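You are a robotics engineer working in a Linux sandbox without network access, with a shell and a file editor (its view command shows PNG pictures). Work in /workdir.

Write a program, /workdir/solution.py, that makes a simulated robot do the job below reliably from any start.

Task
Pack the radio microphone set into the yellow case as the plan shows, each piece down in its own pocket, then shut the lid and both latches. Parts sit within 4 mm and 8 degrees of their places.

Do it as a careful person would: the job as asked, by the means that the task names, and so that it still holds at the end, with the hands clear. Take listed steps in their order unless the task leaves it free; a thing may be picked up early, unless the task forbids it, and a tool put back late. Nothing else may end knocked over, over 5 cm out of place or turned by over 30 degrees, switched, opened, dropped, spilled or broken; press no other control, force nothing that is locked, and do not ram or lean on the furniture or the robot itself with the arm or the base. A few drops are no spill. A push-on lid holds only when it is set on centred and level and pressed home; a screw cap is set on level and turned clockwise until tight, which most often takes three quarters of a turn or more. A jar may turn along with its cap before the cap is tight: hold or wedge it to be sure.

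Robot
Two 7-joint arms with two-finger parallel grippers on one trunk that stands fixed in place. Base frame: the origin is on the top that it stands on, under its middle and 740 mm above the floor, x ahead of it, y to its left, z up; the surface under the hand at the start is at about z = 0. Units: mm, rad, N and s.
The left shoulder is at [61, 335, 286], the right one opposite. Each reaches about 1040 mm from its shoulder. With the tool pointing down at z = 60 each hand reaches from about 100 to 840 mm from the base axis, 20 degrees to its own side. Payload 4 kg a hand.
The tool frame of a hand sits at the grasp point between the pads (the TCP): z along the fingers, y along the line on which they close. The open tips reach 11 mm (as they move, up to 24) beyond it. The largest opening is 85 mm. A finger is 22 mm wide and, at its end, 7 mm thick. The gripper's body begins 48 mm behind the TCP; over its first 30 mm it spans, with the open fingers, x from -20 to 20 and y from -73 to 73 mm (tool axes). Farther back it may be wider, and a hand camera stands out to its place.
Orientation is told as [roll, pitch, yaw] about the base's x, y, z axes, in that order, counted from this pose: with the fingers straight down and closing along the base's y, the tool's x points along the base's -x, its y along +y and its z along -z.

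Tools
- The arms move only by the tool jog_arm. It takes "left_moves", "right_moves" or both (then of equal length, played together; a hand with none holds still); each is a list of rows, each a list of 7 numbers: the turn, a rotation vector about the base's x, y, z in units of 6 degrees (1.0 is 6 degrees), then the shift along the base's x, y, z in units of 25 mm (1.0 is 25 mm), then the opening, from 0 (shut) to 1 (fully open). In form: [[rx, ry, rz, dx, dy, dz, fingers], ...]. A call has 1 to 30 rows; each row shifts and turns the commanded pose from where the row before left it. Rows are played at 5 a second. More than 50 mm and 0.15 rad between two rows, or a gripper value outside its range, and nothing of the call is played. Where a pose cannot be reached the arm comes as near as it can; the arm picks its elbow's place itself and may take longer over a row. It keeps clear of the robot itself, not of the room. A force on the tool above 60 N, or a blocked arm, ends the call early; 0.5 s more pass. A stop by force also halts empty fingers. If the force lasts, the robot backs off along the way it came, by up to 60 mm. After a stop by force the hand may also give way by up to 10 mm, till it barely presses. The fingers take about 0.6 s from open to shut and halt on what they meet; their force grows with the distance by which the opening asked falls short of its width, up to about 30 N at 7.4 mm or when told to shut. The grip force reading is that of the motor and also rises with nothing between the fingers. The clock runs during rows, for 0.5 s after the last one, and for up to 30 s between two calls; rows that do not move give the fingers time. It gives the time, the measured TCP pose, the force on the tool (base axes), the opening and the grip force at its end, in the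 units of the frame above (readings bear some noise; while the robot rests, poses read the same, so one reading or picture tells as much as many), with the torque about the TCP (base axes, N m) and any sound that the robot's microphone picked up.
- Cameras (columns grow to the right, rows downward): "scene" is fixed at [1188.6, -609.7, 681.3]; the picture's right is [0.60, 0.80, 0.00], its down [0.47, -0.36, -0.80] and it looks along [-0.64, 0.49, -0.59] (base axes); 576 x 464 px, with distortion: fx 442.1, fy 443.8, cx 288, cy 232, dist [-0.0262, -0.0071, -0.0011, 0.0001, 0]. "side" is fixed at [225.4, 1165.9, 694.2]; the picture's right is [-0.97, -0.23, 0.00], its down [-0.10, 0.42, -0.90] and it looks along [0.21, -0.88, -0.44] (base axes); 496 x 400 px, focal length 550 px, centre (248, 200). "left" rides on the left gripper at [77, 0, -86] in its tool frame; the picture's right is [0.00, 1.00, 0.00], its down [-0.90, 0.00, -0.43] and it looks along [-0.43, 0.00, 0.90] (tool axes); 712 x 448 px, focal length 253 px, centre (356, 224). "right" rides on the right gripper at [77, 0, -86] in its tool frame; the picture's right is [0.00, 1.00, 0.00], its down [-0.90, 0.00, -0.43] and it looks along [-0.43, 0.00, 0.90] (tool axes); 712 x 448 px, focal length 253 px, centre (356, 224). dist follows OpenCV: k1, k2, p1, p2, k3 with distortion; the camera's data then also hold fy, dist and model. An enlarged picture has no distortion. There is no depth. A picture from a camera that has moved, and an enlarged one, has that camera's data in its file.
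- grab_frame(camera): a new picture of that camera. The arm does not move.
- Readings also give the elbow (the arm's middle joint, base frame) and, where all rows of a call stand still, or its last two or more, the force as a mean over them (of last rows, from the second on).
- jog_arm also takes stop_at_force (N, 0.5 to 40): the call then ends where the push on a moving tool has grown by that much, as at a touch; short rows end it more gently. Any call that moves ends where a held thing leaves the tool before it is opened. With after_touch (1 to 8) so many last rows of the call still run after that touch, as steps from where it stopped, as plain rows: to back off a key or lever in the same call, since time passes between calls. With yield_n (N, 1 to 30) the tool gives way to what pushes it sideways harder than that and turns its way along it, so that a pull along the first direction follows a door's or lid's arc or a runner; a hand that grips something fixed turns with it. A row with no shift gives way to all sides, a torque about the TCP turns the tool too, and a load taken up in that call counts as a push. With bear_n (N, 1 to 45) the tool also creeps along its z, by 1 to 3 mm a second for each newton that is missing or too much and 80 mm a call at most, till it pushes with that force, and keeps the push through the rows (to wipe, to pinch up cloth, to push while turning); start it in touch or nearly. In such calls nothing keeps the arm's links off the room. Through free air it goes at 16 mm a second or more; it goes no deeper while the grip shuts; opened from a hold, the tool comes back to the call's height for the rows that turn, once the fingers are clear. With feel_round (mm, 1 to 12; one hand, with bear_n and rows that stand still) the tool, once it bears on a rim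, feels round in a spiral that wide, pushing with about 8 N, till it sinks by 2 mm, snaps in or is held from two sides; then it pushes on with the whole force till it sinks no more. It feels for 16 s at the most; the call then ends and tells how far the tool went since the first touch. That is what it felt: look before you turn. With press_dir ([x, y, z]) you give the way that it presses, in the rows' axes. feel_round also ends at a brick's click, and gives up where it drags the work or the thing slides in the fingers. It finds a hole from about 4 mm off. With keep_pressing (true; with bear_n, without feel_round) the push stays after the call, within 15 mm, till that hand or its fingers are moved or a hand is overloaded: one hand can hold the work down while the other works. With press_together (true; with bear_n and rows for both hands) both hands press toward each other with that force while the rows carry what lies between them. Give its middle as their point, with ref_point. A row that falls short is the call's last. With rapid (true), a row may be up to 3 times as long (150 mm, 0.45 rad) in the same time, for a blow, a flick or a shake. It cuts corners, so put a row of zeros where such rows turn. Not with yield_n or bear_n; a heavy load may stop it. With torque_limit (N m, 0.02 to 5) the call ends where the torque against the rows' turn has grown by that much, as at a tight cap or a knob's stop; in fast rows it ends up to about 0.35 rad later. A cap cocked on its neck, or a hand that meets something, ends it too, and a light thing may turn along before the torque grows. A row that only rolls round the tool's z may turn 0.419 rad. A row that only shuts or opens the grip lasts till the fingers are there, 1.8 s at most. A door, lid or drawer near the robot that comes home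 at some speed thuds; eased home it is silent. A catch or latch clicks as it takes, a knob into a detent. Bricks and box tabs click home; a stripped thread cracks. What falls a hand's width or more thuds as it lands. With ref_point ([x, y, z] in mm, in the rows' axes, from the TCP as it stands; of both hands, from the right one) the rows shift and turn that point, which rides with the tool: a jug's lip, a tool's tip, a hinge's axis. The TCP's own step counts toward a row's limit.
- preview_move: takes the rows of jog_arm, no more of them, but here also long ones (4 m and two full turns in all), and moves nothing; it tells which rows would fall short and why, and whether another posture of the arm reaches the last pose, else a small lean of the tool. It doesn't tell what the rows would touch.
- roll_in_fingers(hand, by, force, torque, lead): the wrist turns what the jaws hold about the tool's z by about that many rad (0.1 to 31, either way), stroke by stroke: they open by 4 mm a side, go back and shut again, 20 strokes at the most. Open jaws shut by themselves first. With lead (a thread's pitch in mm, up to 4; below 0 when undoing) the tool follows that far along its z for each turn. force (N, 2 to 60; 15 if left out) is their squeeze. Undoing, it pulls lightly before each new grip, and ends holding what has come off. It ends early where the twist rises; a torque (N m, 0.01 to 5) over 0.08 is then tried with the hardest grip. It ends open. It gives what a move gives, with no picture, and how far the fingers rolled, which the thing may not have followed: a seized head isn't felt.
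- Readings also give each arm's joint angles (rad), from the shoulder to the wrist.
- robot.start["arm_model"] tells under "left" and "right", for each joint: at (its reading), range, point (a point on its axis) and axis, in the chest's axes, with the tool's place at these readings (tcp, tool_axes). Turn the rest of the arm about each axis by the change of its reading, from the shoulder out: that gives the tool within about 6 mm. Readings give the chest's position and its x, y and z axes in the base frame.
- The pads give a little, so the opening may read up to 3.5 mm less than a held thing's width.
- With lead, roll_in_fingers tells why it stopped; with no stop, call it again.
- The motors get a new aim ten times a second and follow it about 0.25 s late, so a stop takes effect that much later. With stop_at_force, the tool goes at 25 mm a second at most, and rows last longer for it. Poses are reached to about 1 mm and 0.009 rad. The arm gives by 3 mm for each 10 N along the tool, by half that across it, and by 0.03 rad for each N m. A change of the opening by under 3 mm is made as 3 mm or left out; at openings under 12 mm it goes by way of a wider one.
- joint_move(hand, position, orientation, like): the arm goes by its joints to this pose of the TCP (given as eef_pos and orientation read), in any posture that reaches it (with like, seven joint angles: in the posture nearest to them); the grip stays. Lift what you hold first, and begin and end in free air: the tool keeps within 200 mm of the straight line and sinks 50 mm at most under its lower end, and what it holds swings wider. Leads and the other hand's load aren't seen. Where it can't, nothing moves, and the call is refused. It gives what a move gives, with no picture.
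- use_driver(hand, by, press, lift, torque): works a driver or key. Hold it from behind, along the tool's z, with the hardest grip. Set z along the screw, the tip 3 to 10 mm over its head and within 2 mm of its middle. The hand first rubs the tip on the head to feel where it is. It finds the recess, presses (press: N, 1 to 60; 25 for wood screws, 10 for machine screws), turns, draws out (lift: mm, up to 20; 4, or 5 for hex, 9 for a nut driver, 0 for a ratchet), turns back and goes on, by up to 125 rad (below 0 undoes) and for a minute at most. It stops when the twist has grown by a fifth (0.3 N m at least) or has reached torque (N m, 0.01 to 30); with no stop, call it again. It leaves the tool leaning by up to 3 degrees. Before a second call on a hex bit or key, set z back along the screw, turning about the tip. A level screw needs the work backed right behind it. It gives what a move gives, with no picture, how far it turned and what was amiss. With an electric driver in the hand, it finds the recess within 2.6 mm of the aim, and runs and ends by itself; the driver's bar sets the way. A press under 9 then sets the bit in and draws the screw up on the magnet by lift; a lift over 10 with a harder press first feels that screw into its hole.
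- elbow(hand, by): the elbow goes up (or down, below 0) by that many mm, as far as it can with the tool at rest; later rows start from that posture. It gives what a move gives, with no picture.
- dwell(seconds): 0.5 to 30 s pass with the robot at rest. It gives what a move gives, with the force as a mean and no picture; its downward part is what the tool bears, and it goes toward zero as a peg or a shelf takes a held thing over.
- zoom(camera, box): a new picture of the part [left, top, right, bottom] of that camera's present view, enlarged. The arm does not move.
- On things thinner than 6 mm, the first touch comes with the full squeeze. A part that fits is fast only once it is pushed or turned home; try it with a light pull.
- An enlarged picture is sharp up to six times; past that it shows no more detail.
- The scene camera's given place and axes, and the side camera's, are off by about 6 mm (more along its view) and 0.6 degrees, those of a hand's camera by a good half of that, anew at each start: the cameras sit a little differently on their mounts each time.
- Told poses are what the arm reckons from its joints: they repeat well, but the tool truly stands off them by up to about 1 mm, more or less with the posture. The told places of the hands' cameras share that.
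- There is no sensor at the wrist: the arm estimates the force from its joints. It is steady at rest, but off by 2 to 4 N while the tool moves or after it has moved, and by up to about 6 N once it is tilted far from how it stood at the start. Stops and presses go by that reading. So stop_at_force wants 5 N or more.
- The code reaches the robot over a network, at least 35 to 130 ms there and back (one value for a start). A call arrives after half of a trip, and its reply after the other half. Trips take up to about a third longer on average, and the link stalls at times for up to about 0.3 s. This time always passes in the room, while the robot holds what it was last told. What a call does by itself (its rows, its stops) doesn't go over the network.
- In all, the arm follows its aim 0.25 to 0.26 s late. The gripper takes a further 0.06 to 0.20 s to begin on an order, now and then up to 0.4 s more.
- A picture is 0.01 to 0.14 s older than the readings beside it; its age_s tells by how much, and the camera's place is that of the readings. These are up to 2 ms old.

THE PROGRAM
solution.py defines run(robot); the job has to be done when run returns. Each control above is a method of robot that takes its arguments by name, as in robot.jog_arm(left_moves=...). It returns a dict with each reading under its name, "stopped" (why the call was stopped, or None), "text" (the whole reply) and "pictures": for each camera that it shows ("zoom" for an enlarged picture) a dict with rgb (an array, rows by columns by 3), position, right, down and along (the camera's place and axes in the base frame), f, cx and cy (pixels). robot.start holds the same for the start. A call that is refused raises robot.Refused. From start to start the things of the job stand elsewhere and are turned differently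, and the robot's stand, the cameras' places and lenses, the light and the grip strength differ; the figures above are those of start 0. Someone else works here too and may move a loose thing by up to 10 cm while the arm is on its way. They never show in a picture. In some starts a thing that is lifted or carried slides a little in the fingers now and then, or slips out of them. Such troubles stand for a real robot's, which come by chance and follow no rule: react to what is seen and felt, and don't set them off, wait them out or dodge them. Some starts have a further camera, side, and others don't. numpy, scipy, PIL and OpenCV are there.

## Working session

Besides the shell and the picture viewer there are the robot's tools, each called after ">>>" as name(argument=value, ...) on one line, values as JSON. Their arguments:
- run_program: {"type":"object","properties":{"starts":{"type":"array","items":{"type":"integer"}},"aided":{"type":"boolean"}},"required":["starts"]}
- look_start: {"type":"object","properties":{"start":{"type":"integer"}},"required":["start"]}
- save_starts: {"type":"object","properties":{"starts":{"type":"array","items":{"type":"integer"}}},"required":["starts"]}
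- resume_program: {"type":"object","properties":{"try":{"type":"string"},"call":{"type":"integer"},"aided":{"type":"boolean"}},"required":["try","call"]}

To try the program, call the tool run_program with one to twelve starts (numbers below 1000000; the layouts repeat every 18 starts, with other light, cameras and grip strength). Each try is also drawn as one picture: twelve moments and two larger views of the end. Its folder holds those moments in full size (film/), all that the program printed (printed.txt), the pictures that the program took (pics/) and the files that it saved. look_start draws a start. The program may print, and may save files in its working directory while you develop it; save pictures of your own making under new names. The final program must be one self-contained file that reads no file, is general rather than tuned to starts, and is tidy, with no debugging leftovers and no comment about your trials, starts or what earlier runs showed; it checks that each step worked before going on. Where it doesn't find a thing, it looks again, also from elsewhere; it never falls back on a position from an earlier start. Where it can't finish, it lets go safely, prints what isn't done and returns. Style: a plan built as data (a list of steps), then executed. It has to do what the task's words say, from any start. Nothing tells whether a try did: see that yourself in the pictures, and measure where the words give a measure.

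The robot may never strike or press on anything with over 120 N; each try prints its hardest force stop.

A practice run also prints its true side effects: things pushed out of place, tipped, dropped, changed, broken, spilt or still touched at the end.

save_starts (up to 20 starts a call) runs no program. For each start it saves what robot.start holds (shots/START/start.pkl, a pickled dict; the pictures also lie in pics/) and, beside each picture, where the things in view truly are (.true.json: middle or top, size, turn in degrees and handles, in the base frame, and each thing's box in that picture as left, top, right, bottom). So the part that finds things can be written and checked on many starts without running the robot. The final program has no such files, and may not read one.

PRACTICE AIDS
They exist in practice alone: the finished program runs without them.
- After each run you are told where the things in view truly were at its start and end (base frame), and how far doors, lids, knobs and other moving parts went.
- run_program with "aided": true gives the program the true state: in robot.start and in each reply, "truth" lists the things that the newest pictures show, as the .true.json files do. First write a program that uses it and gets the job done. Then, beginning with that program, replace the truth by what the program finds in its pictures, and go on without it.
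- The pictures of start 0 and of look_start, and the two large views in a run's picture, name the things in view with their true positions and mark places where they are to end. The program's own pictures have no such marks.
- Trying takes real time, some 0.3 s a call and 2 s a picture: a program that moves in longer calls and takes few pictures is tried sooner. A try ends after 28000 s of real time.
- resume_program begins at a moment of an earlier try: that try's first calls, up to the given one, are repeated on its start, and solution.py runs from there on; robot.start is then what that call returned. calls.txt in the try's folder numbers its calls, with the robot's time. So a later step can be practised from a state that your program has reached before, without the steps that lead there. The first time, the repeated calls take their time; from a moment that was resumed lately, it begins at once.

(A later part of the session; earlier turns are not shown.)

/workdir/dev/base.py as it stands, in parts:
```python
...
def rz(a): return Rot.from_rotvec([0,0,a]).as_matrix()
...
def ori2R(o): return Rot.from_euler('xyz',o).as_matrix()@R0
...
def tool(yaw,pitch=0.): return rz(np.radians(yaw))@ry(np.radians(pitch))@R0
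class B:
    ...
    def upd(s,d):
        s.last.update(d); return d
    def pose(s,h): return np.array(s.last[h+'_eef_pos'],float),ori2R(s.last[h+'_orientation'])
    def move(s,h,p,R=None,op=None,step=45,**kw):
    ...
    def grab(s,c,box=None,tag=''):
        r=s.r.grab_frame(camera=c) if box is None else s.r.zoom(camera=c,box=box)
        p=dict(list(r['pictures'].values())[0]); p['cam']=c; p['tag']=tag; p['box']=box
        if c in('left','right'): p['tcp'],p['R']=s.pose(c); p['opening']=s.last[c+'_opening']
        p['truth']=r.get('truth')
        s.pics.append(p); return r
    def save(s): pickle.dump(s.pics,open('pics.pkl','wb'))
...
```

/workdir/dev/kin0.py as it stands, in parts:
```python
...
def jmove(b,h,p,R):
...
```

View /workdir/out/m2.png

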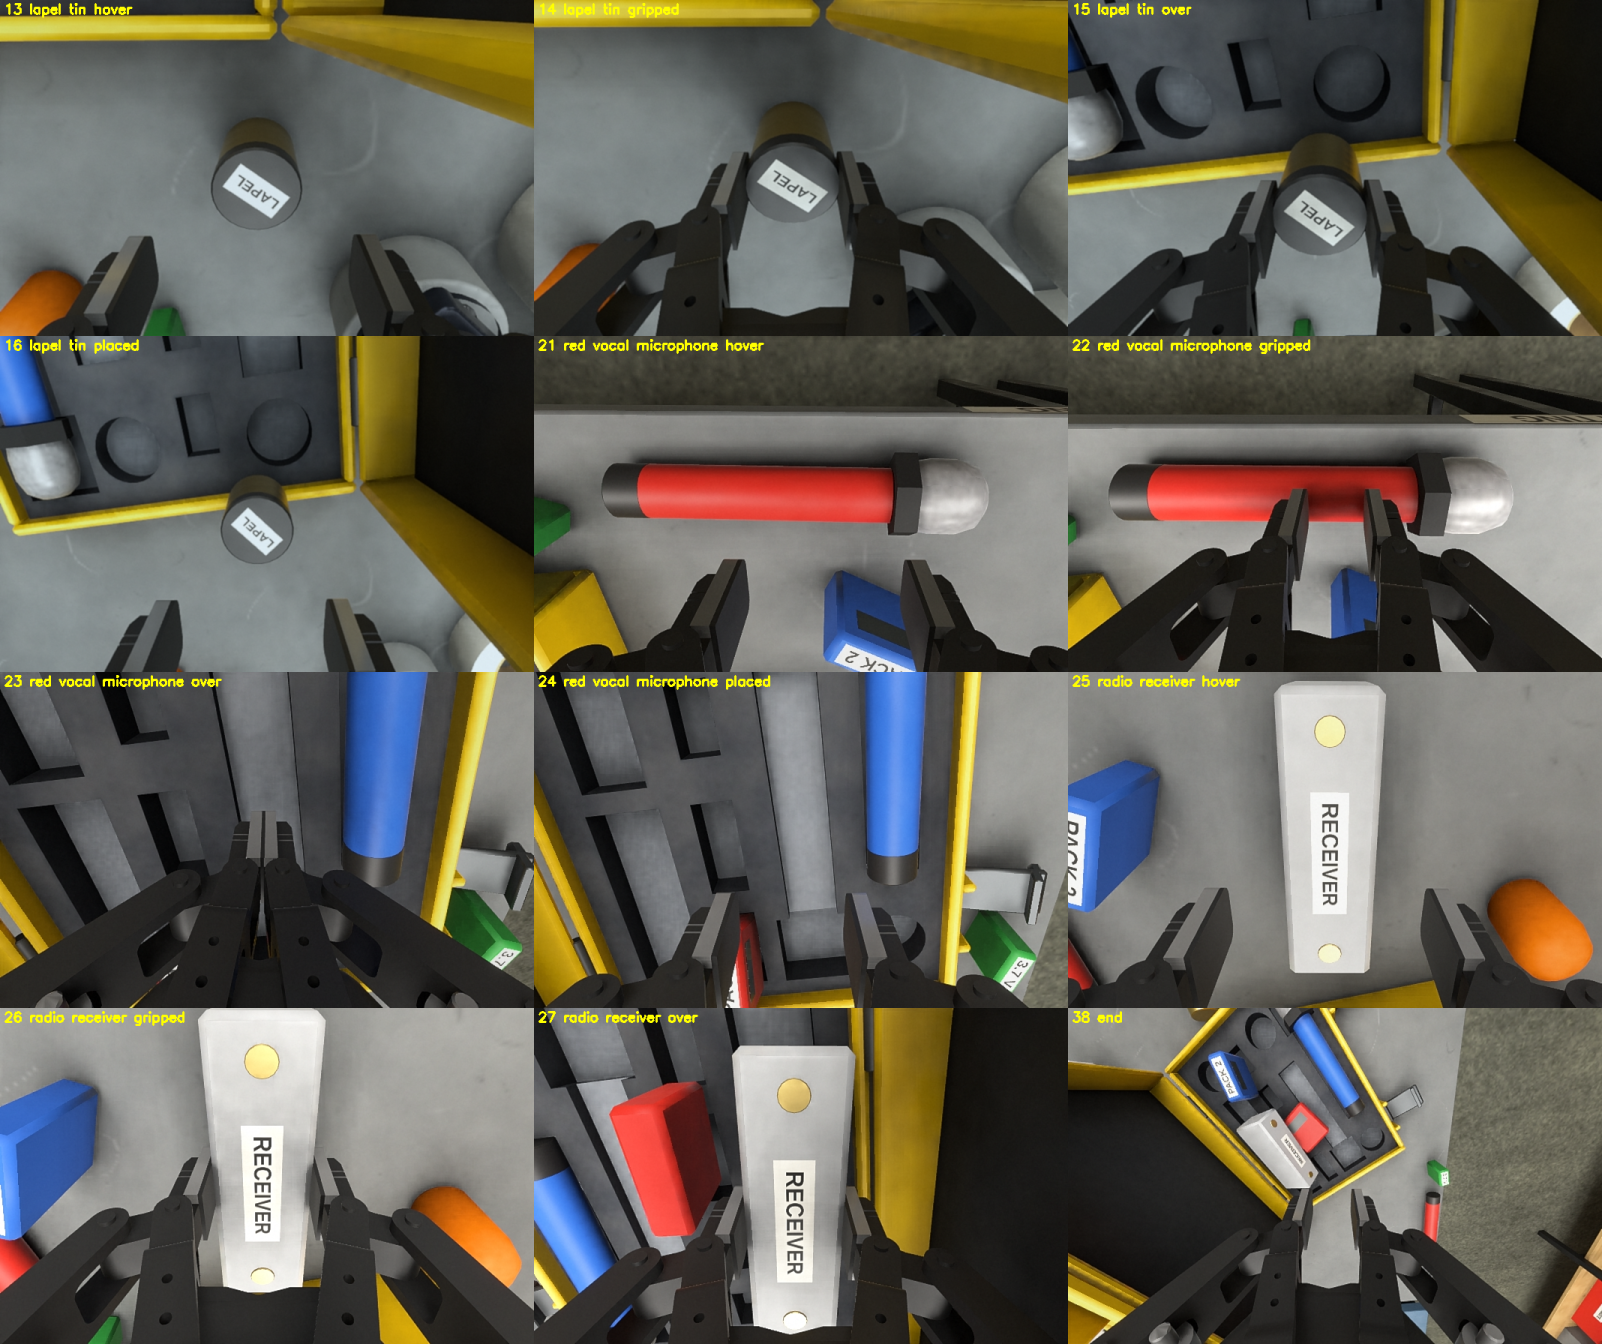

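View /workdir/out/m.png

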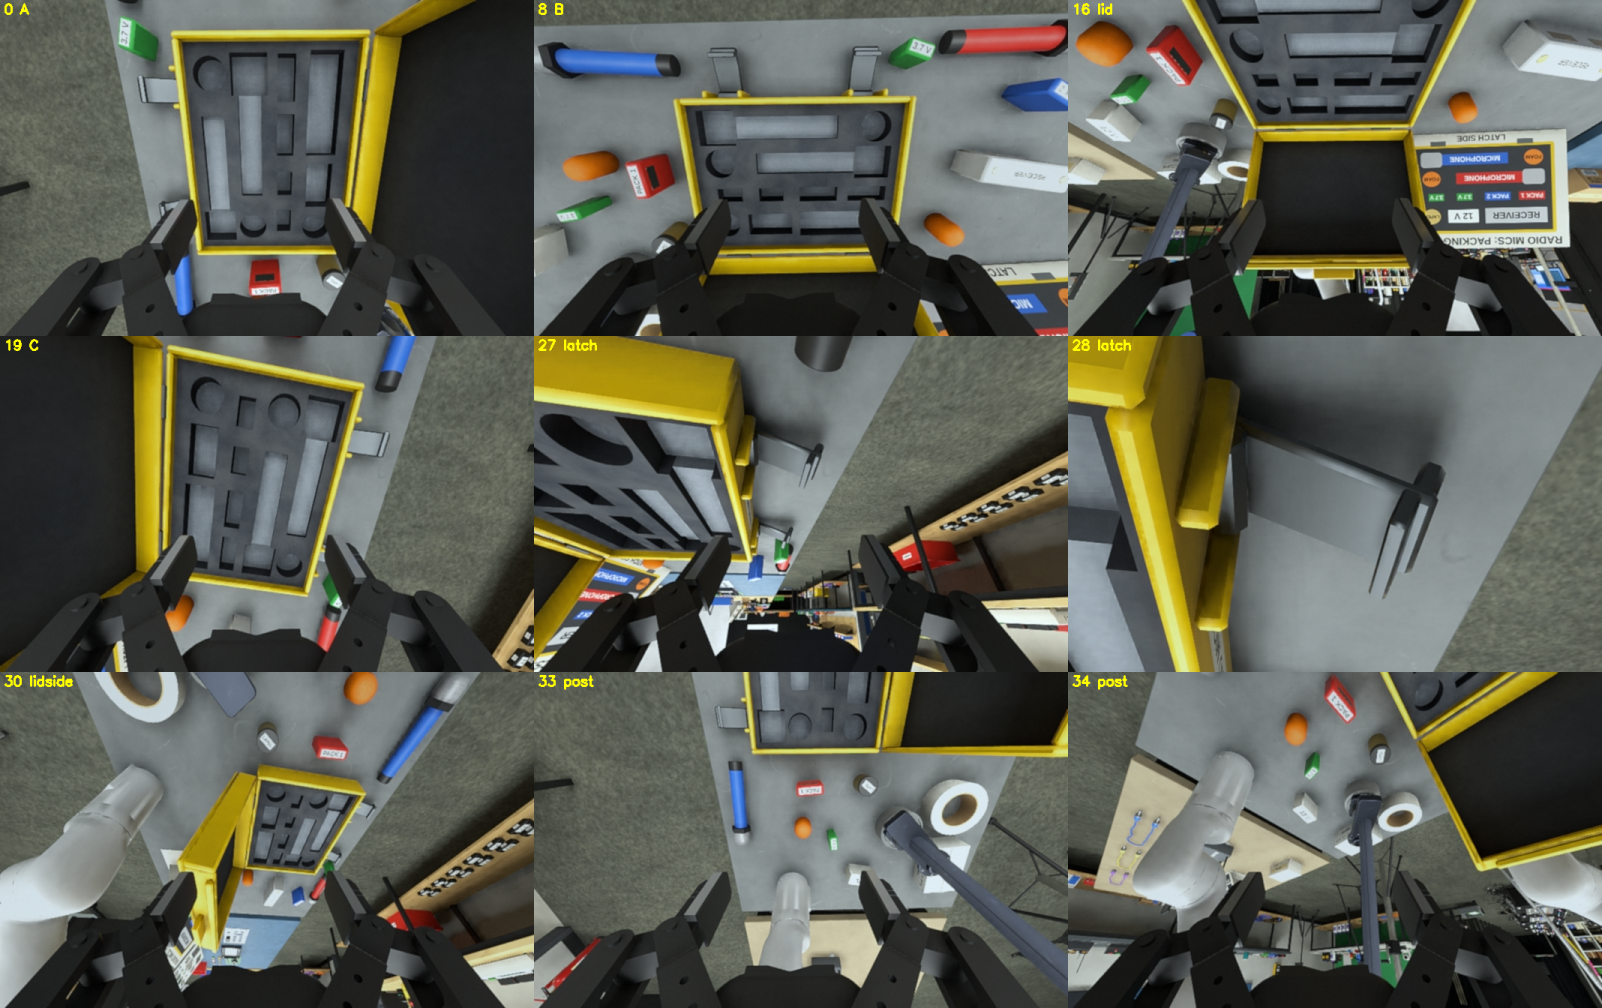

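```bash
cd /workdir && python3 - <<'E'
import pickle,numpy as np,sys
sys.path.insert(0,'dev')
from base import *
for s in range(18):
    d=pickle.load(open(f'shots/{s}/start.pkl','rb'))
    o=[]
    for h in('left','right'):
        p=d['pictures'][h]; R=ori2R(d[h+'_orientation'])
        o.append((np.round(R.T@(p['position']-d[h+'_eef_pos']),0).tolist(),np.round(R.T@p['along'],2).tolist(),p['f'],p['rgb'].shape[:2],p.get('dist')))
    print(s,o[0],o[1][2:],np.round(np.array(d['arm_model']['left']['point'][1])+d['chest position']))
print(d['arm_model']['left']); print(d.keys()); print({k:v for k,v in d['pictures']['scene'].items() if k!='rgb'})
E
cat > dev/ex5.py <<'E'
def run(robot):
    b=B(robot); T={t['name']:t for t in robot.start['truth']}
    c=T['yellow case']; C=np.r_[c['centre'][:2],0]; cy=c['yaw']; Rc=rz(np.radians(cy))
    W=lambda x,y,z: C+Rc@[x,y,z]
    def show(tag,cam='scene'):
        r=b.grab(cam,None,tag)
        print(tag,[(t['name'][7:],t.get('now'),t['centre'],t.get('yaw')) for t in r['truth'] if 'case' in t['name']])
    def rows(h,pts,op,**kw):
        p=b.cmd[h][0]; rr=[]
        for q in pts: rr.append([0,0,0]+list(map(float,(q-p)/25))+[op]); p=q
        r=b.upd(robot.jog_arm(**{h+'_moves':rr},**kw)); b.op[h]=op
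        b.cmd[h]=(b.pose(h)[0],b.cmd[h][1]) if r['stopped'] else (p,b.cmd[h][1])
        print('rows',(Rc.T@(b.pose(h)[0]-C)).round(1),'want',(Rc.T@(p-C)).round(1),'F',(Rc.T@r[h+'_contact_force']).round(1),r[h+'_ft_torque'],r[h+'_opening'],r['stopped'],{k:v for k,v in r.items() if 'sound' in k or 'hear' in k})
        return r
    for h in('left','right'): b.move(h,b.pose(h)[0]*[1,1,0]+[0,0,450])
    jmove(b,'left',[450,300,450],tool(cy+90))
    def tab(a):
        a=np.radians(a); y,z=-269.6,26
        return W(0,125+y*np.cos(a)+z*np.sin(a),62-y*np.sin(a)+z*np.cos(a))
    jmove(b,'right',tab(100)+[0,0,110],tool(cy+90))
    show('over','right')
    up=np.array([0,0,7.])
    b.move('right',tab(100)+up); show('at','right')
    rows('right',[tab(100)+up]*2,64/85); rows('right',[tab(100)+up]*2,64/85)
    for a in range(100,10,-15):
        rows('right',[tab(x)+up for x in np.linspace(a,a-15,5)[1:]],64/85); show('lid%d'%(a-15))
    show('low','right')
    r=rows('right',[tab(x)+up for x in np.linspace(10,0,12)[1:]],64/85); print(r['text']); show('lid0')
    rows('right',[b.cmd['right'][0]]*3,1.); show('rel')
    b.move('right',tab(0)+[0,0,150]); show('shut','right')
    jmove(b,'right',W(-200,250,400),tool(cy+90))
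    def lat(x,a,y=-17,z=54):
        a=np.radians(a); return W(x,-131+y*np.cos(a)-z*np.sin(a),22+y*np.sin(a)+z*np.cos(a))
    for x in(100,-100):
        up=np.array([0,0,12.])
        b.move('left',lat(x,70)+[0,0,150],tool(cy-90),op=56/85); show('lat over','left')
        b.move('left',lat(x,70)+up); show('lat at','left')
        rows('left',[lat(x,70)+up]*3,30/85)
        for a in(70,55,40):
            rows('left',[lat(x,k)+up for k in np.linspace(a,a-15,5)[1:]],30/85); show('lat%d'%(a-15))
        if x<0:
            for a in(25,15,5):
                r=rows('left',[lat(x,k)+up for k in np.linspace(a,a-10,5)[1:]],30/85); show('lat%d'%(a-10)); print(r['text'][-300:])
        show('held','left')
        rows('left',[b.cmd['left'][0]]*3,56/85); show('rel'); b.move('left',b.cmd['left'][0]+[0,0,60]); show('rel','left')
        if x>0:
            b.move('left',W(x,-210,140),op=0); b.move('left',W(x,-210,85))
            for y in range(-190,-155,6):
                r=rows('left',np.linspace(b.cmd['left'][0],W(x,y,85),4)[1:],0); show('push%d'%y)
            print(r['text'])
            b.move('left',W(x,-200,85)); b.move('left',W(x,-200,180)); show('pushed','left')
    b.save()
E
cat dev/base.py dev/kin0.py dev/ex5.py > solution.py
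```

```text
0 ([77.0, -1.0, -85.0], [-0.43, -0.0, 0.9], 252.8, (448, 712), None) (252.8, (448, 712), None) [ 61. 335. 286.]
1 ([77.0, 0.0, -85.0], [-0.43, 0.0, 0.9], 252.8, (448, 712), None) (252.8, (448, 712), None) [ 62. 335. 286.]
2 ([77.0, -0.0, -85.0], [-0.43, 0.0, 0.9], 252.8, (448, 712), None) (252.8, (448, 712), None) [ 59. 335. 286.]
3 ([77.0, 0.0, -86.0], [-0.43, -0.0, 0.9], 252.8, (448, 712), None) (252.8, (448, 712), None) [ 61. 335. 286.]
4 ([77.0, -0.0, -85.0], [-0.43, -0.0, 0.9], 252.8, (448, 712), None) (252.8, (448, 712), None) [ 62. 335. 286.]
5 ([77.0, 0.0, -85.0], [-0.43, -0.0, 0.9], 252.8, (448, 712), None) (252.8, (448, 712), None) [ 61. 335. 286.]
6 ([76.0, -0.0, -85.0], [-0.43, 0.0, 0.9], 252.8, (448, 712), None) (252.8, (448, 712), None) [ 61. 335. 286.]
7 ([76.0, 0.0, -85.0], [-0.43, -0.0, 0.9], 252.8, (448, 712), None) (252.8, (448, 712), None) [ 61. 335. 286.]
8 ([77.0, -1.0, -85.0], [-0.43, 0.0, 0.9], 252.8, (448, 712), None) (252.8, (448, 712), None) [ 58. 335. 286.]
9 ([78.0, -0.0, -85.0], [-0.43, 0.0, 0.9], 252.8, (448, 712), None) (252.8, (448, 712), None) [ 60. 335. 286.]
10 ([76.0, 0.0, -85.0], [-0.43, 0.0, 0.9], 252.8, (448, 712), None) (252.8, (448, 712), None) [ 62. 335. 286.]
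11 ([76.0, 0.0, -85.0], [-0.43, -0.0, 0.9], 252.8, (448, 712), None) (252.8, (448, 712), None) [ 62. 335. 286.]
12 ([76.0, -0.0, -85.0], [-0.43, 0.0, 0.9], 252.8, (448, 712), None) (252.8, (448, 712), None) [ 60. 335. 286.]
13 ([77.0, -0.0, -85.0], [-0.43, 0.0, 0.9], 252.8, (448, 712), None) (252.8, (448, 712), None) [ 62. 335. 286.]
14 ([76.0, -0.0, -85.0], [-0.43, -0.0, 0.9], 252.8, (448, 712), None) (252.8, (448, 712), None) [ 61. 335. 286.]
15 ([77.0, 1.0, -85.0], [-0.43, 0.0, 0.9], 252.8, (448, 712), None) (252.8, (448, 712), None) [ 58. 335. 286.]
16 ([76.0, 0.0, -85.0], [-0.43, -0.0, 0.9], 252.8, (448, 712), None) (252.8, (448, 712), None) [ 61. 335. 286.]
17 ([76.0, -1.0, -85.0], [-0.43, 0.0, 0.9], 252.8, (448, 712), None) (252.8, (448, 712), None) [ 63. 334. 286.]
{'at': [0.53634, 0.23021, -0.19495, 1.54217, 0.04538, 1.37131, 2.40698], 'range': [[-3.05433, 3.05433], [-2.19911, 2.19911], [-3.05433, 3.05433], [0.03491, 2.53073], [-3.05433, 3.05433], [-2.04204, 2.04204], [-3.05433, 3.05433]], 'point': [[60.0, 330.0, -128.3], [62.7, 334.6, 0.0], [107.3, 315.6, 204.9], [144.3, 286.3, 410.0], [291.7, 144.4, 369.4], [368.6, 74.6, 348.7], [368.8, 74.3, 181.2]], 'axis': [[0.0, 0.0, -1.0], [0.511, 0.8596, 0.0], [0.1962, -0.1166, 0.9736], [0.6635, 0.7469, -0.0442], [0.7273, -0.6577, -0.1959], [0.6708, 0.7417, 0.0002], [0.0019, -0.0014, -1.0]], 'slides': [False, False, False, False, False, False, False], 'tcp': [369.1, 74.1, 39.2], 'tool_axes': [[-1.0, 0.0006, -0.0019], [0.0006, 1.0, -0.0014], [0.0019, -0.0014, -1.0]]}
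dict_keys(['stopped', 'text', 'time_s', 'left_eef_pos', 'left_orientation', 'left_contact_force', 'left_ft_torque', 'left_opening', 'left_gripper_force', 'left_joint angles', 'left_elbow', 'right_eef_pos', 'right_orientation', 'right_contact_force', 'right_ft_torque', 'right_opening', 'right_gripper_force', 'right_joint angles', 'right_elbow', 'chest position', 'chest axes', 'pictures', 'arm_model'])
{'position': array([1611.3, -243.1,  981.3]), 'right': array([0.0119, 0.9999, 0.    ]), 'down': array([ 0.6142, -0.0073, -0.7891]), 'along': array([-0.789 ,  0.0094, -0.6143]), 'f': 571.0, 'cx': 288.0, 'cy': 232.0, 'fy': 573.2, 'dist': array([-0.0262, -0.0071, -0.0011,  0.0001,  0.    ]), 'model': 'radial', 'age_s': 0.097}
```

>>> run_program(starts=[0], aided=true)

```text
start 0: the program ran to its end; ended at 93 s after 84 calls; force stops 0; side effects: none; picture: runs/007_start0/film.png
truly, at the start (base frame, mm): yellow case middle [400.0, -103.0, 31.0], turned 127.0 degrees; radio receiver middle [580.0, -452.0, 32.0], turned 132.0 degrees; mains adapter middle [127.0, 70.0, 28.0], turned 66.0 degrees; lapel tin middle [161.0, -148.0, 26.0], turned 93.0 degrees; red belt pack middle [420.0, 153.0, 33.0], turned 131.0 degrees; blue belt pack middle [654.0, -235.0, 33.0], turned 28.0 degrees; spare cell middle [858.0, -301.0, 29.0], turned 42.0 degrees; spare cell middle [286.0, 151.0, 29.0], turned 6.0 degrees; windshield middle [531.0, -335.0, 30.0], turned -28.0 degrees; windshield middle [234.0, 108.0, 30.0], turned 117.0 degrees; red vocal microphone middle [748.0, -190.0, 19.0], turned -42.0 degrees; blue vocal microphone middle [309.0, 256.0, 19.0], turned 135.0 degrees; yellow case lid middle [254.0, -213.0, 183.0], turned to 100.0 degrees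 (shut 0.0, open 100.0); yellow case right latch middle [476.0, 78.0, 23.0], turned to 70.0 degrees (shut 0.0, open 70.0); yellow case left latch middle [595.0, -82.0, 23.0], turned to 70.0 degrees (shut 0.0, open 70.0); packing plan middle [452.0, -555.0, 133.0], turned 135.0 degrees
truly, at the end (base frame, mm): yellow case middle [400.0, -103.0, 31.0], turned 127.0 degrees; radio receiver middle [580.0, -452.0, 32.0], turned 132.0 degrees; mains adapter middle [127.0, 70.0, 28.0], turned 66.0 degrees; lapel tin middle [161.0, -148.0, 26.0], turned 93.0 degrees; red belt pack middle [420.0, 153.0, 33.0], turned 131.0 degrees; blue belt pack middle [654.0, -235.0, 33.0], turned 28.0 degrees; spare cell middle [858.0, -301.0, 29.0], turned 42.0 degrees; spare cell middle [286.0, 151.0, 29.0], turned 6.0 degrees; windshield middle [531.0, -335.0, 30.0], turned -28.0 degrees; windshield middle [234.0, 108.0, 30.0], turned 117.0 degrees; red vocal microphone middle [748.0, -190.0, 19.0], turned -42.0 degrees; blue vocal microphone middle [309.0, 256.0, 19.0], turned 135.0 degrees; yellow case right latch middle [476.0, 78.0, 23.0], turned to 70.0 degrees (shut 0.0, open 70.0); yellow case lid middle [404.0, -101.0, 98.0], turned to -0.0 degrees (shut 0.0, open 100.0); yellow case left latch middle [596.0, -82.0, 23.0], turned to 70.0 degrees (shut 0.0, open 70.0); packing plan middle [452.0, -555.0, 133.0], turned 135.0 degrees
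truly, parts that move: yellow case lid turns from 0 (shut) to 100 (open) degrees: 100 at the start, -0 to 100 on the way, -0 at the end; yellow case right latch turns from 0 (shut) to 70 (open) degrees: 70 at the start, 70 to 70 on the way, 70 at the end; yellow case left latch turns from 0 (shut) to 70 (open) degrees: 70 at the start, 70 to 70 on the way, 70 at the end
], None), ('case lid', -0.0, [404.0, -101.0, 98.0], None), ('case left latch', 70.0, [596.0, -82.0, 23.0], None)]
ng: 85.2
right_gripper_force: 0.2
right_joint angles: [-0.265, -0.098, 0.038, 1.655, 0.007, 1.587, 0.955]
right_elbow: [19.0, -324.2, 705.2]
left joints allow a turn about the tool's z of: [6.283, 0.0]
chest position: [0.1, -0.0, 285.7]
chest axes: [[1.0, 0.0, 0.0], [0.0, 1.0, 0.0], [0.0, 0.0, 1.0]]
rows [ 110.3 -171.2  106.5] want [-100.  -152.6   86.3] F [-1.3 -4.2  2.6] [-0.19, 0.86, 0.03] 30.5 None {}
lat5 [('case', None, [400.0, -103.0, 31.0], 127.0), ('case right latch', 70.0, [476.0, 78.0, 23.0], None), ('case lid', -0.0, [404.0, -101.0, 98.0], None), ('case left latch', 70.0, [596.0, -82.0, 23.0], None)]
ng: 85.2
right_gripper_force: 0.1
right_joint angles: [-0.265, -0.098, 0.038, 1.655, 0.007, 1.587, 0.955]
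right_elbow: [19.0, -324.2, 705.2]
left joints allow a turn about the tool's z of: [6.109, 0.0]
chest position: [0.1, -0.0, 285.7]
chest axes: [[1.0, 0.0, 0.0], [0.0, 1.0, 0.0], [0.0, 0.0, 1.0]]
rows [ 110.8 -161.6  110. ] want [-100.  -143.2   89.3] F [-2.4 -2.9  0. ] [-0.04, 0.76, 0.04] 30.5 None {}
lat-5 [('case', None, [400.0, -103.0, 31.0], 127.0), ('case right latch', 70.0, [476.0, 78.0, 23.0], None), ('case lid', -0.0, [404.0, -101.0, 98.0], None), ('case left latch', 70.0, [596.0, -82.0, 23.0], None)]
ng: 85.2
right_gripper_force: 0.0
right_joint angles: [-0.265, -0.098, 0.038, 1.655, 0.007, 1.587, 0.955]
right_elbow: [19.0, -324.2, 705.2]
left joints allow a turn about the tool's z of: [6.109, 0.0]
chest position: [0.1, -0.0, 285.7]
chest axes: [[1.0, 0.0, 0.0], [0.0, 1.0, 0.0], [0.0, 0.0, 1.0]]
held [('case', None, [400.0, -103.0, 31.0], 127.0), ('case right latch', 70.0, [476.0, 78.0, 23.0], None), ('case lid', -0.0, [404.0, -101.0, 98.0], None), ('case left latch', 70.0, [596.0, -82.0, 23.0], None)]
rows [ 110.6 -161.6  110. ] want [-100.  -143.2   89.3] F [-2.4 -3.  -0.1] [-0.06, 0.74, 0.03] 56.4 None {}
rel [('case', None, [400.0, -103.0, 31.0], 127.0), ('case right latch', 70.0, [476.0, 78.0, 23.0], None), ('case lid', -0.0, [404.0, -101.0, 98.0], None), ('case left latch', 70.0, [596.0, -82.0, 23.0], None)]
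move left [574.6 -96.7 149.3] err [-111.8  180.6   21.1] [ -0.1   -0.06 -11.39] F [2.9, 0.0, 2.6] t 93.2
rel [('case', None, [400.0, -103.0, 31.0], 127.0), ('case right latch', 70.0, [476.0, 78.0, 23.0], None), ('case lid', -0.0, [404.0, -101.0, 98.0], None), ('case left latch', 70.0, [596.0, -82.0, 23.0], None)]
```

```bash
cd /workdir && grep -v "^right_\|^left_\|^chest\|^ng:" runs/007_start0/printed.txt | sed -e "s/, None)/)/g; s/'case //g" | cut -c1-200 | head -64
```

```text
move left [535.2  94.  450. ] err [ 0.2 -0.2 -0.3] [-0.11  0.    0.  ] F [2.0, -0.1, 1.8] t 1.8
move right [ 360.9 -284.7  450. ] err [-0.1 -0.3  0.4] [0. 0. 0.] F [-0.5, -1.6, -0.8] t 3.0
jmove left [450. 300. 450.] err [ 0.   0.2 -0.1] [ 0.11 -0.06 -0.18] q [0.084, 0.197, 0.012, 1.178, 0.0, 1.766, -0.714] t 13.2 None
jmove right [ 242.3 -221.8  433. ] err [ 0.2 -0.4  0.1] [ 0.02  0.16 -0.12] q [0.553, -0.236, 0.019, 1.655, 0.003, 1.724, 0.108] t 20.6 None
over [('case', None, [400.0, -103.0, 31.0], 127.0), (lid', 100.0, [254.0, -213.0, 183.0])]
move right [ 242.3 -221.8  330. ] err [ 0.4 -0.3  0.1] [-0.01  0.21 -0.13] F [-0.1, -0.5, 1.7] t 22.0
at [('case', None, [400.0, -103.0, 31.0], 127.0), (lid', 100.0, [254.0, -213.0, 183.0])]
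rows [  0.7 197.4 330.3] want [ -0.  197.4 330. ] F [4.6 1.  1.5] [-0.2, -0.49, -0.02] 70.1 None {}
rows [  0.7 197.4 330.2] want [ -0.  197.4 330. ] F [4.7 0.9 1.5] [-0.18, -0.48, -0.05] 70.1 None {}
rows [3.000e-01 1.276e+02 3.399e+02] want [ -0.  127.4 339.8] F [0.1 4.1 2.3] [0.48, -0.25, -0.05] 70.1 None {}
lid85 [('case', None, [400.0, -103.0, 31.0], 127.0), (lid', 84.7, [281.0, -192.0, 194.0]), (left latch', 70.0, [595.0, -82.0, 23.0]), (right latch', 70.0, [476.0, 78.0, 23.0])]
rows [1.000e-01 5.730e+01 3.308e+02] want [ -0.   57.2 331.2] F [1.8 5.2 0.1] [0.39, -0.38, 0.08] 70.1 None {}
lid70 [('case', None, [400.0, -103.0, 31.0], 127.0), (lid', 69.2, [310.0, -171.0, 196.0]), (left latch', 70.0, [595.0, -82.0, 23.0]), (right latch', 70.0, [476.0, 78.0, 23.0])]
rows [ -0.4  -8.1 303.6] want [  0.   -8.3 304.8] F [0.2 4.5 0.5] [0.01, -0.28, -0.02] 70.1 None {}
lid55 [('case', None, [400.0, -103.0, 31.0], 127.0), (lid', 53.8, [338.0, -150.0, 188.0]), (left latch', 70.0, [595.0, -82.0, 23.0]), (right latch', 70.0, [476.0, 78.0, 23.0])]
rows [ -0.5 -63.7 260.6] want [  0.  -64.8 262.2] F [-0.6  5.3 -2.6] [0.07, -0.13, -0.07] 70.1 None {}
lid40 [('case', None, [400.0, -103.0, 31.0], 127.0), (lid', 38.6, [363.0, -131.0, 171.0]), (left latch', 70.0, [595.0, -82.0, 23.0]), (right latch', 70.0, [476.0, 78.0, 23.0])]
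rows [  -0.9 -106.6  204.2] want [   0.  -108.4  206.5] F [-2.3  5.5 -0.3] [0.02, 0.09, -0.03] 70.1 None {}
lid25 [('case', None, [400.0, -103.0, 31.0], 127.0), (lid', 23.2, [384.0, -115.0, 146.0]), (left latch', 70.0, [595.0, -82.0, 23.0]), (right latch', 70.0, [476.0, 78.0, 23.0])]
rows [  -1.  -132.9  139.3] want [   0.  -136.   141.4] F [-0.4  7.7  0.1] [-0.17, 0.0, 0.06] 70.1 None {}
lid10 [('case', None, [400.0, -103.0, 31.0], 127.0), (lid', 8.0, [399.0, -104.0, 115.0]), (left latch', 70.0, [596.0, -82.0, 23.0]), (right latch', 70.0, [476.0, 78.0, 23.0])]
low [('case', None, [400.0, -103.0, 31.0], 127.0), (lid', 8.0, [399.0, -104.0, 115.0]), (left latch', 70.0, [596.0, -82.0, 23.0]), (right latch', 70.0, [476.0, 78.0, 23.0])]
rows [  -0.8 -142.1  100.7] want [  -0.  -144.6   95. ] F [-2.7 13.5 13.3] [0.2, -0.18, 0.02] 70.1 None {}
time_s: 37.5
right joints allow a turn about the tool's z of: [3.84, -3.665]
lid0 [('case', None, [400.0, -103.0, 31.0], 127.0), (right latch', 70.0, [476.0, 78.0, 23.0]), (left latch', 70.0, [596.0, -82.0, 23.0]), (lid', -0.0, [404.0, -101.0, 98.0])]
rows [  -0.8 -142.3  100.5] want [  -0.  -144.6   95. ] F [-1.4  2.1  2.3] [0.32, -0.21, 0.11] 85.2 None {}
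rel [('case', None, [400.0, -103.0, 31.0], 127.0), (right latch', 70.0, [476.0, 78.0, 23.0]), (left latch', 70.0, [596.0, -82.0, 23.0]), (lid', -0.0, [404.0, -101.0, 98.0])]
move right [515.5 -16.  238. ] err [0.  0.1 0.3] [-0.07  0.09  0.28] F [-0.7, -1.6, 0.0] t 41.7
shut [('case', None, [400.0, -103.0, 31.0], 127.0), (lid', -0.0, [404.0, -101.0, 98.0]), (right latch', 70.0, [476.0, 78.0, 23.0]), (left latch', 70.0, [596.0, -82.0, 23.0])]
jmove right [ 320.7 -413.2  400. ] err [-0.6 -0.  -0.2] [-0.13 -0.02  0.22] q [-0.267, -0.099, 0.038, 1.655, 0.005, 1.585, 0.956] t 45.3 None
move left [489.6  89.7 174.5] err [-3.  13.3 15.2] [  0.05  -0.3  -10.7 ] F [1.4, 1.7, 2.7] t 51.0
lat over [('case', None, [400.0, -103.0, 31.0], 127.0), (right latch', 70.0, [476.0, 78.0, 23.0]), (lid', -0.0, [404.0, -101.0, 98.0]), (left latch', 70.0, [596.0, -82.0, 23.0])]
move left [489.6  89.7  36.5] err [-0.3  9.3 24. ] [ -1.12  -1.03 -10.88] F [5.2, -7.1, 19.2] t 52.6
lat at [('case', None, [400.0, -103.0, 31.0], 127.0), (right latch', 70.0, [476.0, 78.0, 23.0]), (left latch', 70.0, [596.0, -82.0, 23.0]), (lid', -0.0, [404.0, -101.0, 98.0])]
rows [ 106.2 -192.4   67.2] want [ 100.  -187.6   36.5] F [-9.   1.7 31.6] [-0.83, 0.12, -0.01] 32.4 None {}
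rows [ 111.  -191.3   68.2] want [ 100. -185.   51.] F [-4.2 -2.5  6.7] [-0.2, 0.31, 0.05] 30.5 None {}
lat55 [('case', None, [400.0, -103.0, 31.0], 127.0), (right latch', 70.0, [476.0, 78.0, 23.0]), (left latch', 70.0, [596.0, -82.0, 23.0]), (lid', -0.0, [404.0, -101.0, 98.0])]
rows [ 113.3 -184.5   79.5] want [ 100.  -178.7   64.4] F [-1.4 -1.8  1.4] [-0.18, 0.48, -0.06] 30.0 None {}
lat40 [('case', None, [400.0, -103.0, 31.0], 127.0), (right latch', 70.0, [476.0, 78.0, 23.0]), (lid', -0.0, [404.0, -101.0, 98.0]), (left latch', 70.0, [596.0, -82.0, 23.0])]
rows [ 112.7 -174.6   90.8] want [ 100.  -169.2   75.8] F [-1.8 -0.9  0.3] [-0.06, 0.39, -0.06] 30.0 None {}
lat25 [('case', None, [400.0, -103.0, 31.0], 127.0), (right latch', 70.0, [476.0, 78.0, 23.0]), (lid', -0.0, [404.0, -101.0, 98.0]), (left latch', 70.0, [596.0, -82.0, 23.0])]
held [('case', None, [400.0, -103.0, 31.0], 127.0), (right latch', 70.0, [476.0, 78.0, 23.0]), (lid', -0.0, [404.0, -101.0, 98.0]), (left latch', 70.0, [596.0, -82.0, 23.0])]
rows [ 112.8 -174.7   90.6] want [ 100.  -169.2   75.8] F [-1.7 -1.   0.3] [-0.07, 0.41, -0.07] 55.9 None {}
rel [('case', None, [400.0, -103.0, 31.0], 127.0), (right latch', 70.0, [476.0, 78.0, 23.0]), (lid', -0.0, [404.0, -101.0, 98.0]), (left latch', 70.0, [596.0, -82.0, 23.0])]
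move left [475.   78.7 135.8] err [-3.2 13.9 15.2] [ -0.04  -0.16 -10.41] F [2.2, -0.5, 1.2] t 62.4
rel [('case', None, [400.0, -103.0, 31.0], 127.0), (right latch', 70.0, [476.0, 78.0, 23.0]), (lid', -0.0, [404.0, -101.0, 98.0]), (left latch', 70.0, [596.0, -82.0, 23.0])]
move left [507.5 103.2 140. ] err [-3.1 14.  15. ] [  0.1    0.06 -10.41] F [2.0, -0.8, 1.2] t 64.0
move left [507.5 103.2  85. ] err [-3.1 13.2 15.2] [  0.04   0.16 -10.41] F [3.6, -1.0, 1.8] t 65.0
rows [ 112.6 -195.5  100.2] want [ 100. -190.   85.] F [-0.7 -2.1  4. ] [0.02, 0.18, 0.16] 0.0 None {}
push-190 [('case', None, [400.0, -103.0, 31.0], 127.0), (right latch', 70.0, [476.0, 78.0, 23.0]), (lid', -0.0, [404.0, -101.0, 98.0]), (left latch', 70.0, [596.0, -82.0, 23.0])]
rows [ 113.  -190.2  100.4] want [ 100. -184.   85.] F [-2.9 -3.1  1.9] [0.2, 0.47, 0.09] 0.0 None {}
push-184 [('case', None, [400.0, -103.0, 31.0], 127.0), (right latch', 70.0, [476.0, 78.0, 23.0]), (lid', -0.0, [404.0, -101.0, 98.0]), (left latch', 70.0, [596.0, -82.0, 23.0])]
rows [ 113.1 -184.   100.7] want [ 100. -178.   85.] F [-3.2 -2.9  2.6] [0.18, 0.49, 0.05] 0.0 None {}
push-178 [('case', None, [400.0, -103.0, 31.0], 127.0), (right latch', 70.0, [476.0, 78.0, 23.0]), (lid', -0.0, [404.0, -101.0, 98.0]), (left latch', 70.0, [596.0, -82.0, 23.0])]
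rows [ 113.  -177.6  100.5] want [ 100. -172.   85.] F [-1.4 -2.1  2.2] [0.07, 0.29, 0.11] 0.0 None {}
push-172 [('case', None, [400.0, -103.0, 31.0], 127.0), (right latch', 70.0, [476.0, 78.0, 23.0]), (lid', -0.0, [404.0, -101.0, 98.0]), (left latch', 70.0, [596.0, -82.0, 23.0])]
rows [ 113.2 -172.   100.2] want [ 100. -166.   85.] F [-0.9 -1.5  1.9] [-0.06, 0.25, 0.11] 0.0 None {}
push-166 [('case', None, [400.0, -103.0, 31.0], 127.0), (right latch', 70.0, [476.0, 78.0, 23.0]), (lid', -0.0, [404.0, -101.0, 98.0]), (left latch', 70.0, [596.0, -82.0, 23.0])]
rows [ 113.4 -165.4  100.4] want [ 100. -160.   85.] F [-1.  -2.6  2.4] [-0.18, 0.36, 0.14] 0.0 None {}
push-160 [('case', None, [400.0, -103.0, 31.0], 127.0), (right latch', 70.0, [476.0, 78.0, 23.0]), (lid', -0.0, [404.0, -101.0, 98.0]), (left latch', 70.0, [596.0, -82.0, 23.0])]
time_s: 73.7
left joints allow a turn about the tool's z of: [6.109, 0.0]
move left [499.5  97.2  85. ] err [-3.2 14.  15. ] [ -0.04   0.18 -10.41] F [2.1, -0.9, 0.8] t 74.7
```

View /workdir/runs/007_start0/film.png

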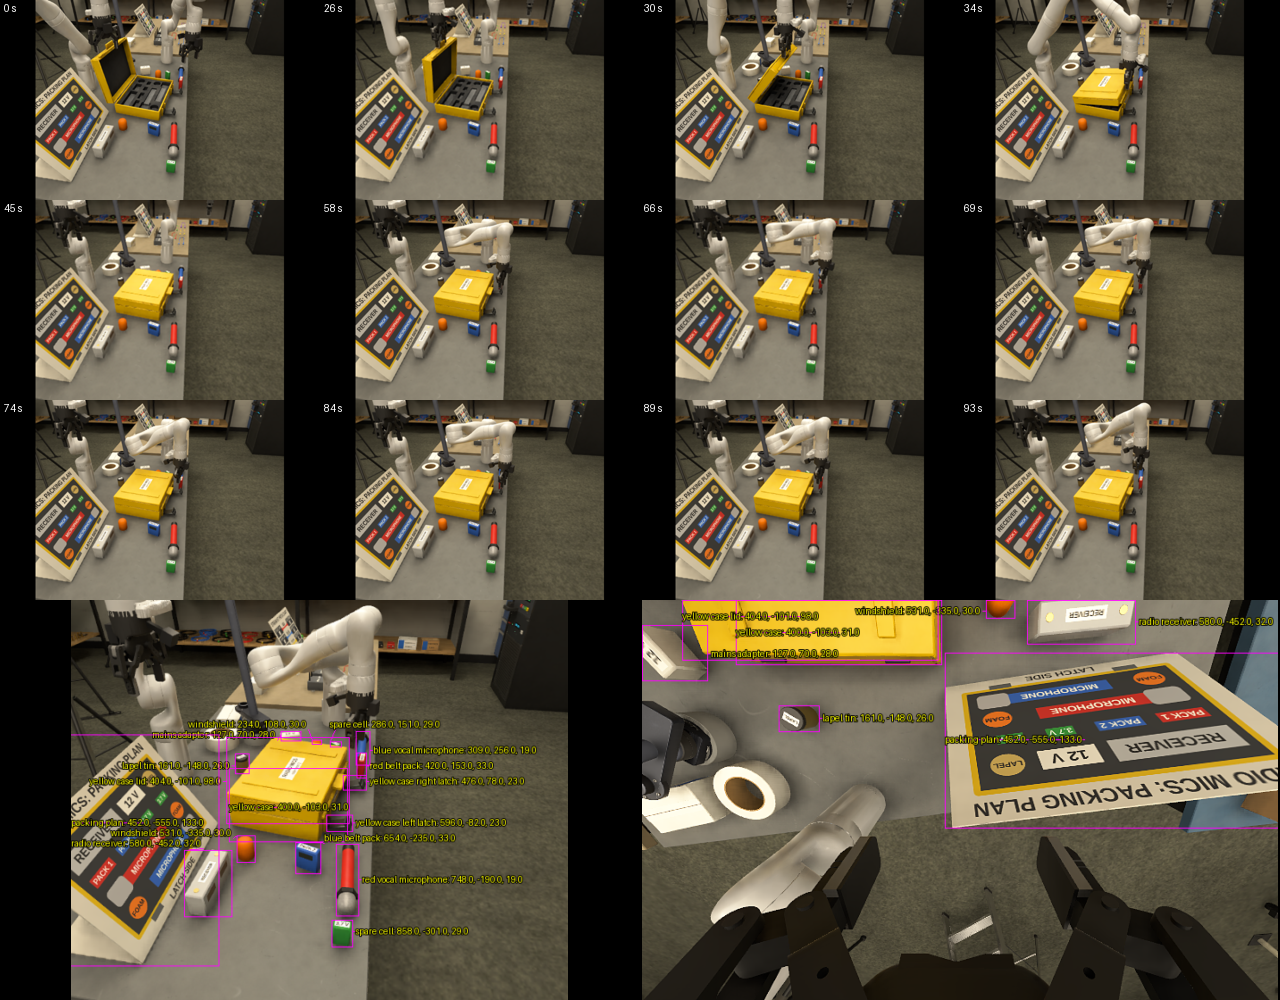

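```bash
cd /workdir && grep -n "joint_move" runs/007_start0/calls.txt | cut -c1-150; python3 - <<'E'
s=open('dev/ex5.py').read()
a=s.index("    for h in('left','right'): b.move"); z=s.index("    def lat(x")
s=s[:a]+s[z:]
s=s.replace("T={t['name']:t for t in robot.start['truth']}","").replace("c=T['yellow case']","c=dict(centre=[400,-103],yaw=127)").replace("tool(cy-90)","tool(cy+90)")
s=s.replace("""[(t['name'][7:],t.get('now'),t['centre'],t.get('yaw')) for t in r['truth'] if 'case' in t['name']]""","""[(t['name'][12:17],t.get('now',t['centre']+[t.get('yaw')])) for t in r['truth'] if 'case' in t['name']]""")
s=s.replace("; print(r['text'][-300:])","").replace("            print(r['text'])\n","")
s=s.replace("{k:v for k,v in r.items() if 'sound' in k or 'hear' in k}","[l for l in r['text'].split(chr(10)) if not l.startswith(('left','right','chest','time'))],[k for k in r if not k.startswith(('left','right','chest','time','stop','text','pict','truth'))]")
s=s.replace("range(-190,-155,6)","range(-190,-155,4)").replace("for a in(25,15,5):","for a in(25,15,5):")
open('dev/ex6.py','w').write(s)
E
cat dev/base.py dev/kin0.py dev/ex6.py > solution.py
```

```text
3:3 13.2 s joint_move
4:4 20.6 s joint_move
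29:29 45.3 s joint_move
```

>>> resume_program(try="007_start0", call=29, aided=true)

```text
start 0: the program ran to its end; ended at 97 s after 61 calls; force stops 0; side effects: none; picture: runs/008_start0/film.png
truly, at the start (base frame, mm): yellow case middle [400.0, -103.0, 31.0], turned 127.0 degrees; radio receiver middle [580.0, -452.0, 32.0], turned 132.0 degrees; mains adapter middle [127.0, 70.0, 28.0], turned 66.0 degrees; lapel tin middle [161.0, -148.0, 26.0], turned 93.0 degrees; red belt pack middle [420.0, 153.0, 33.0], turned 131.0 degrees; blue belt pack middle [654.0, -235.0, 33.0], turned 28.0 degrees; spare cell middle [858.0, -301.0, 29.0], turned 42.0 degrees; spare cell middle [286.0, 151.0, 29.0], turned 6.0 degrees; windshield middle [531.0, -335.0, 30.0], turned -28.0 degrees; windshield middle [234.0, 108.0, 30.0], turned 117.0 degrees; red vocal microphone middle [748.0, -190.0, 19.0], turned -42.0 degrees; blue vocal microphone middle [309.0, 256.0, 19.0], turned 135.0 degrees; yellow case lid middle [254.0, -213.0, 183.0], turned to 100.0 degrees (shut 0.0, open 100.0); yellow case right latch middle [476.0, 78.0, 23.0], turned to 70.0 degrees (shut 0.0, open 70.0); yellow case left latch middle [595.0, -82.0, 23.0], turned to 70.0 degrees (shut 0.0, open 70.0); packing plan middle [452.0, -555.0, 133.0], turned 135.0 degrees
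truly, at the end (base frame, mm): yellow case middle [392.0, -110.0, 31.0], turned 127.0 degrees; radio receiver middle [580.0, -452.0, 32.0], turned 132.0 degrees; mains adapter middle [127.0, 70.0, 28.0], turned 66.0 degrees; lapel tin middle [161.0, -148.0, 26.0], turned 93.0 degrees; red belt pack middle [420.0, 153.0, 33.0], turned 131.0 degrees; blue belt pack middle [654.0, -235.0, 33.0], turned 28.0 degrees; spare cell middle [858.0, -301.0, 29.0], turned 42.0 degrees; spare cell middle [286.0, 151.0, 29.0], turned 6.0 degrees; windshield middle [531.0, -335.0, 30.0], turned -28.0 degrees; windshield middle [234.0, 108.0, 30.0], turned 117.0 degrees; red vocal microphone middle [748.0, -190.0, 19.0], turned -42.0 degrees; blue vocal microphone middle [309.0, 256.0, 19.0], turned 135.0 degrees; yellow case left latch middle [568.0, -102.0, 58.0], turned to 3.6 degrees (shut 0.0, open 70.0); yellow case lid middle [396.0, -107.0, 98.0], turned to -0.0 degrees (shut 0.0, open 100.0); yellow case right latch middle [447.0, 57.0, 58.0], turned to 3.5 degrees (shut 0.0, open 70.0); packing plan middle [452.0, -555.0, 133.0], turned 135.0 degrees
truly, parts that move: yellow case lid turns from 0 (shut) to 100 (open) degrees: 100 at the start, -0 to 100 on the way, -0 at the end; yellow case right latch turns from 0 (shut) to 70 (open) degrees: 70 at the start, 2.6 to 70 on the way, 3.5 at the end; yellow case left latch turns from 0 (shut) to 70 (open) degrees: 70 at the start, 3.2 to 70 on the way, 3.6 at the end
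28.0]), ('right', 2.6), ('lid', -0.0), ('left ', 70.0)]
move left [499.5  97.2  85. ] err [-1.7 -0.1 -0.4] [-0.07  0.09 -0.01] F [2.5, 0.0, 0.6] t 76.1
move left [499.5  97.2 180. ] err [-1.4 -0.   1. ] [-0.02 -0.16  0.1 ] F [2.1, -0.2, 1.5] t 77.5
pushed [('', [395.0, -107.0, 31.0, 128.0]), ('right', 3.5), ('lid', -0.0), ('left ', 70.0)]
move left [610.  -70.  174.5] err [-0.5 -0.2  1. ] [0.  0.  0.1] F [2.5, -0.4, 0.7] t 79.4
lat over [('', [395.0, -107.0, 31.0, 128.0]), ('left ', 70.0), ('lid', -0.0), ('right', 3.5)]
move left [610.  -70.   36.5] err [-1.   0.4 -0.2] [-0.13 -0.02  0.1 ] F [3.8, -0.4, 1.7] t 81.0
lat at [('', [395.0, -107.0, 31.0, 128.0]), ('left ', 70.0), ('right', 3.5), ('lid', -0.0)]
rows [ -96.5 -187.1   36.8] want [-100.  -187.6   36.5] F [ 0.5 -2.2  3.6] [0.31, 0.81, 0.03] 36.0 None [] []
rows [ -96.7 -184.5   47.8] want [-100. -185.   51.] F [ 1.9 -1.3 -1.3] [0.22, 0.26, 0.17] 36.0 None [] []
lat55 [('', [395.0, -107.0, 31.0, 128.0]), ('left ', 58.3), ('right', 3.5), ('lid', -0.0)]
rows [ -96.6 -177.9   61.8] want [-100.  -178.7   64.4] F [ 2.9 -0.8 -1.1] [0.17, 0.35, 0.09] 36.0 None [] []
lat40 [('', [395.0, -107.0, 31.0, 128.0]), ('left ', 42.3), ('right', 3.5), ('lid', -0.0)]
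rows [ -97.1 -168.5   73. ] want [-100.  -169.2   75.8] F [ 3.9 -2.2 -3.3] [-0.26, 0.38, 0.2] 36.0 None [] []
lat25 [('', [395.0, -107.0, 31.0, 128.0]), ('left ', 25.6), ('lid', -0.0), ('right', 3.5)]
rows [ -97.2 -160.9   79.2] want [-100.  -161.4   81.8] F [ 2.1 -4.1 -2.2] [-0.21, 0.84, 0.35] 36.0 None [] []
lat15 [('', [395.0, -107.0, 31.0, 128.0]), ('left ', 13.4), ('lid', -0.0), ('right', 3.5)]
rows [ -97.7 -154.    83.2] want [-100.  -152.6   86.3] F [-1.2 -6.2 -4. ] [0.12, 0.74, 0.14] 35.5 None [] []
lat5 [('', [395.0, -107.0, 31.0, 128.0]), ('left ', 3.3), ('lid', -0.0), ('right', 3.5)]
rows [ -99.6 -148.    85.6] want [-100.  -143.2   89.3] F [-5.  -8.3 -6.6] [-0.05, 0.48, 0.09] 36.0 None [] []
lat-5 [('', [392.0, -110.0, 32.0, 127.0]), ('left ', 3.2), ('lid', -0.0), ('right', 3.5)]
held [('', [392.0, -110.0, 32.0, 127.0]), ('left ', 3.2), ('lid', -0.0), ('right', 3.5)]
rows [ -99.5 -148.9   83.6] want [-100.  -143.2   89.3] F [-1.4 -3.8  0.7] [-0.33, 0.74, 0.18] 55.9 None [] []
rel [('', [392.0, -110.0, 31.0, 127.0]), ('left ', 3.6), ('lid', -0.0), ('right', 3.5)]
move left [574.6 -96.7 149.3] err [-1.8 -0.1  0.5] [-0.27 -0.21  0.28] F [1.5, -0.7, 0.3] t 96.8
rel [('', [392.0, -110.0, 31.0, 127.0]), ('left ', 3.6), ('lid', -0.0), ('right', 3.5)]
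```

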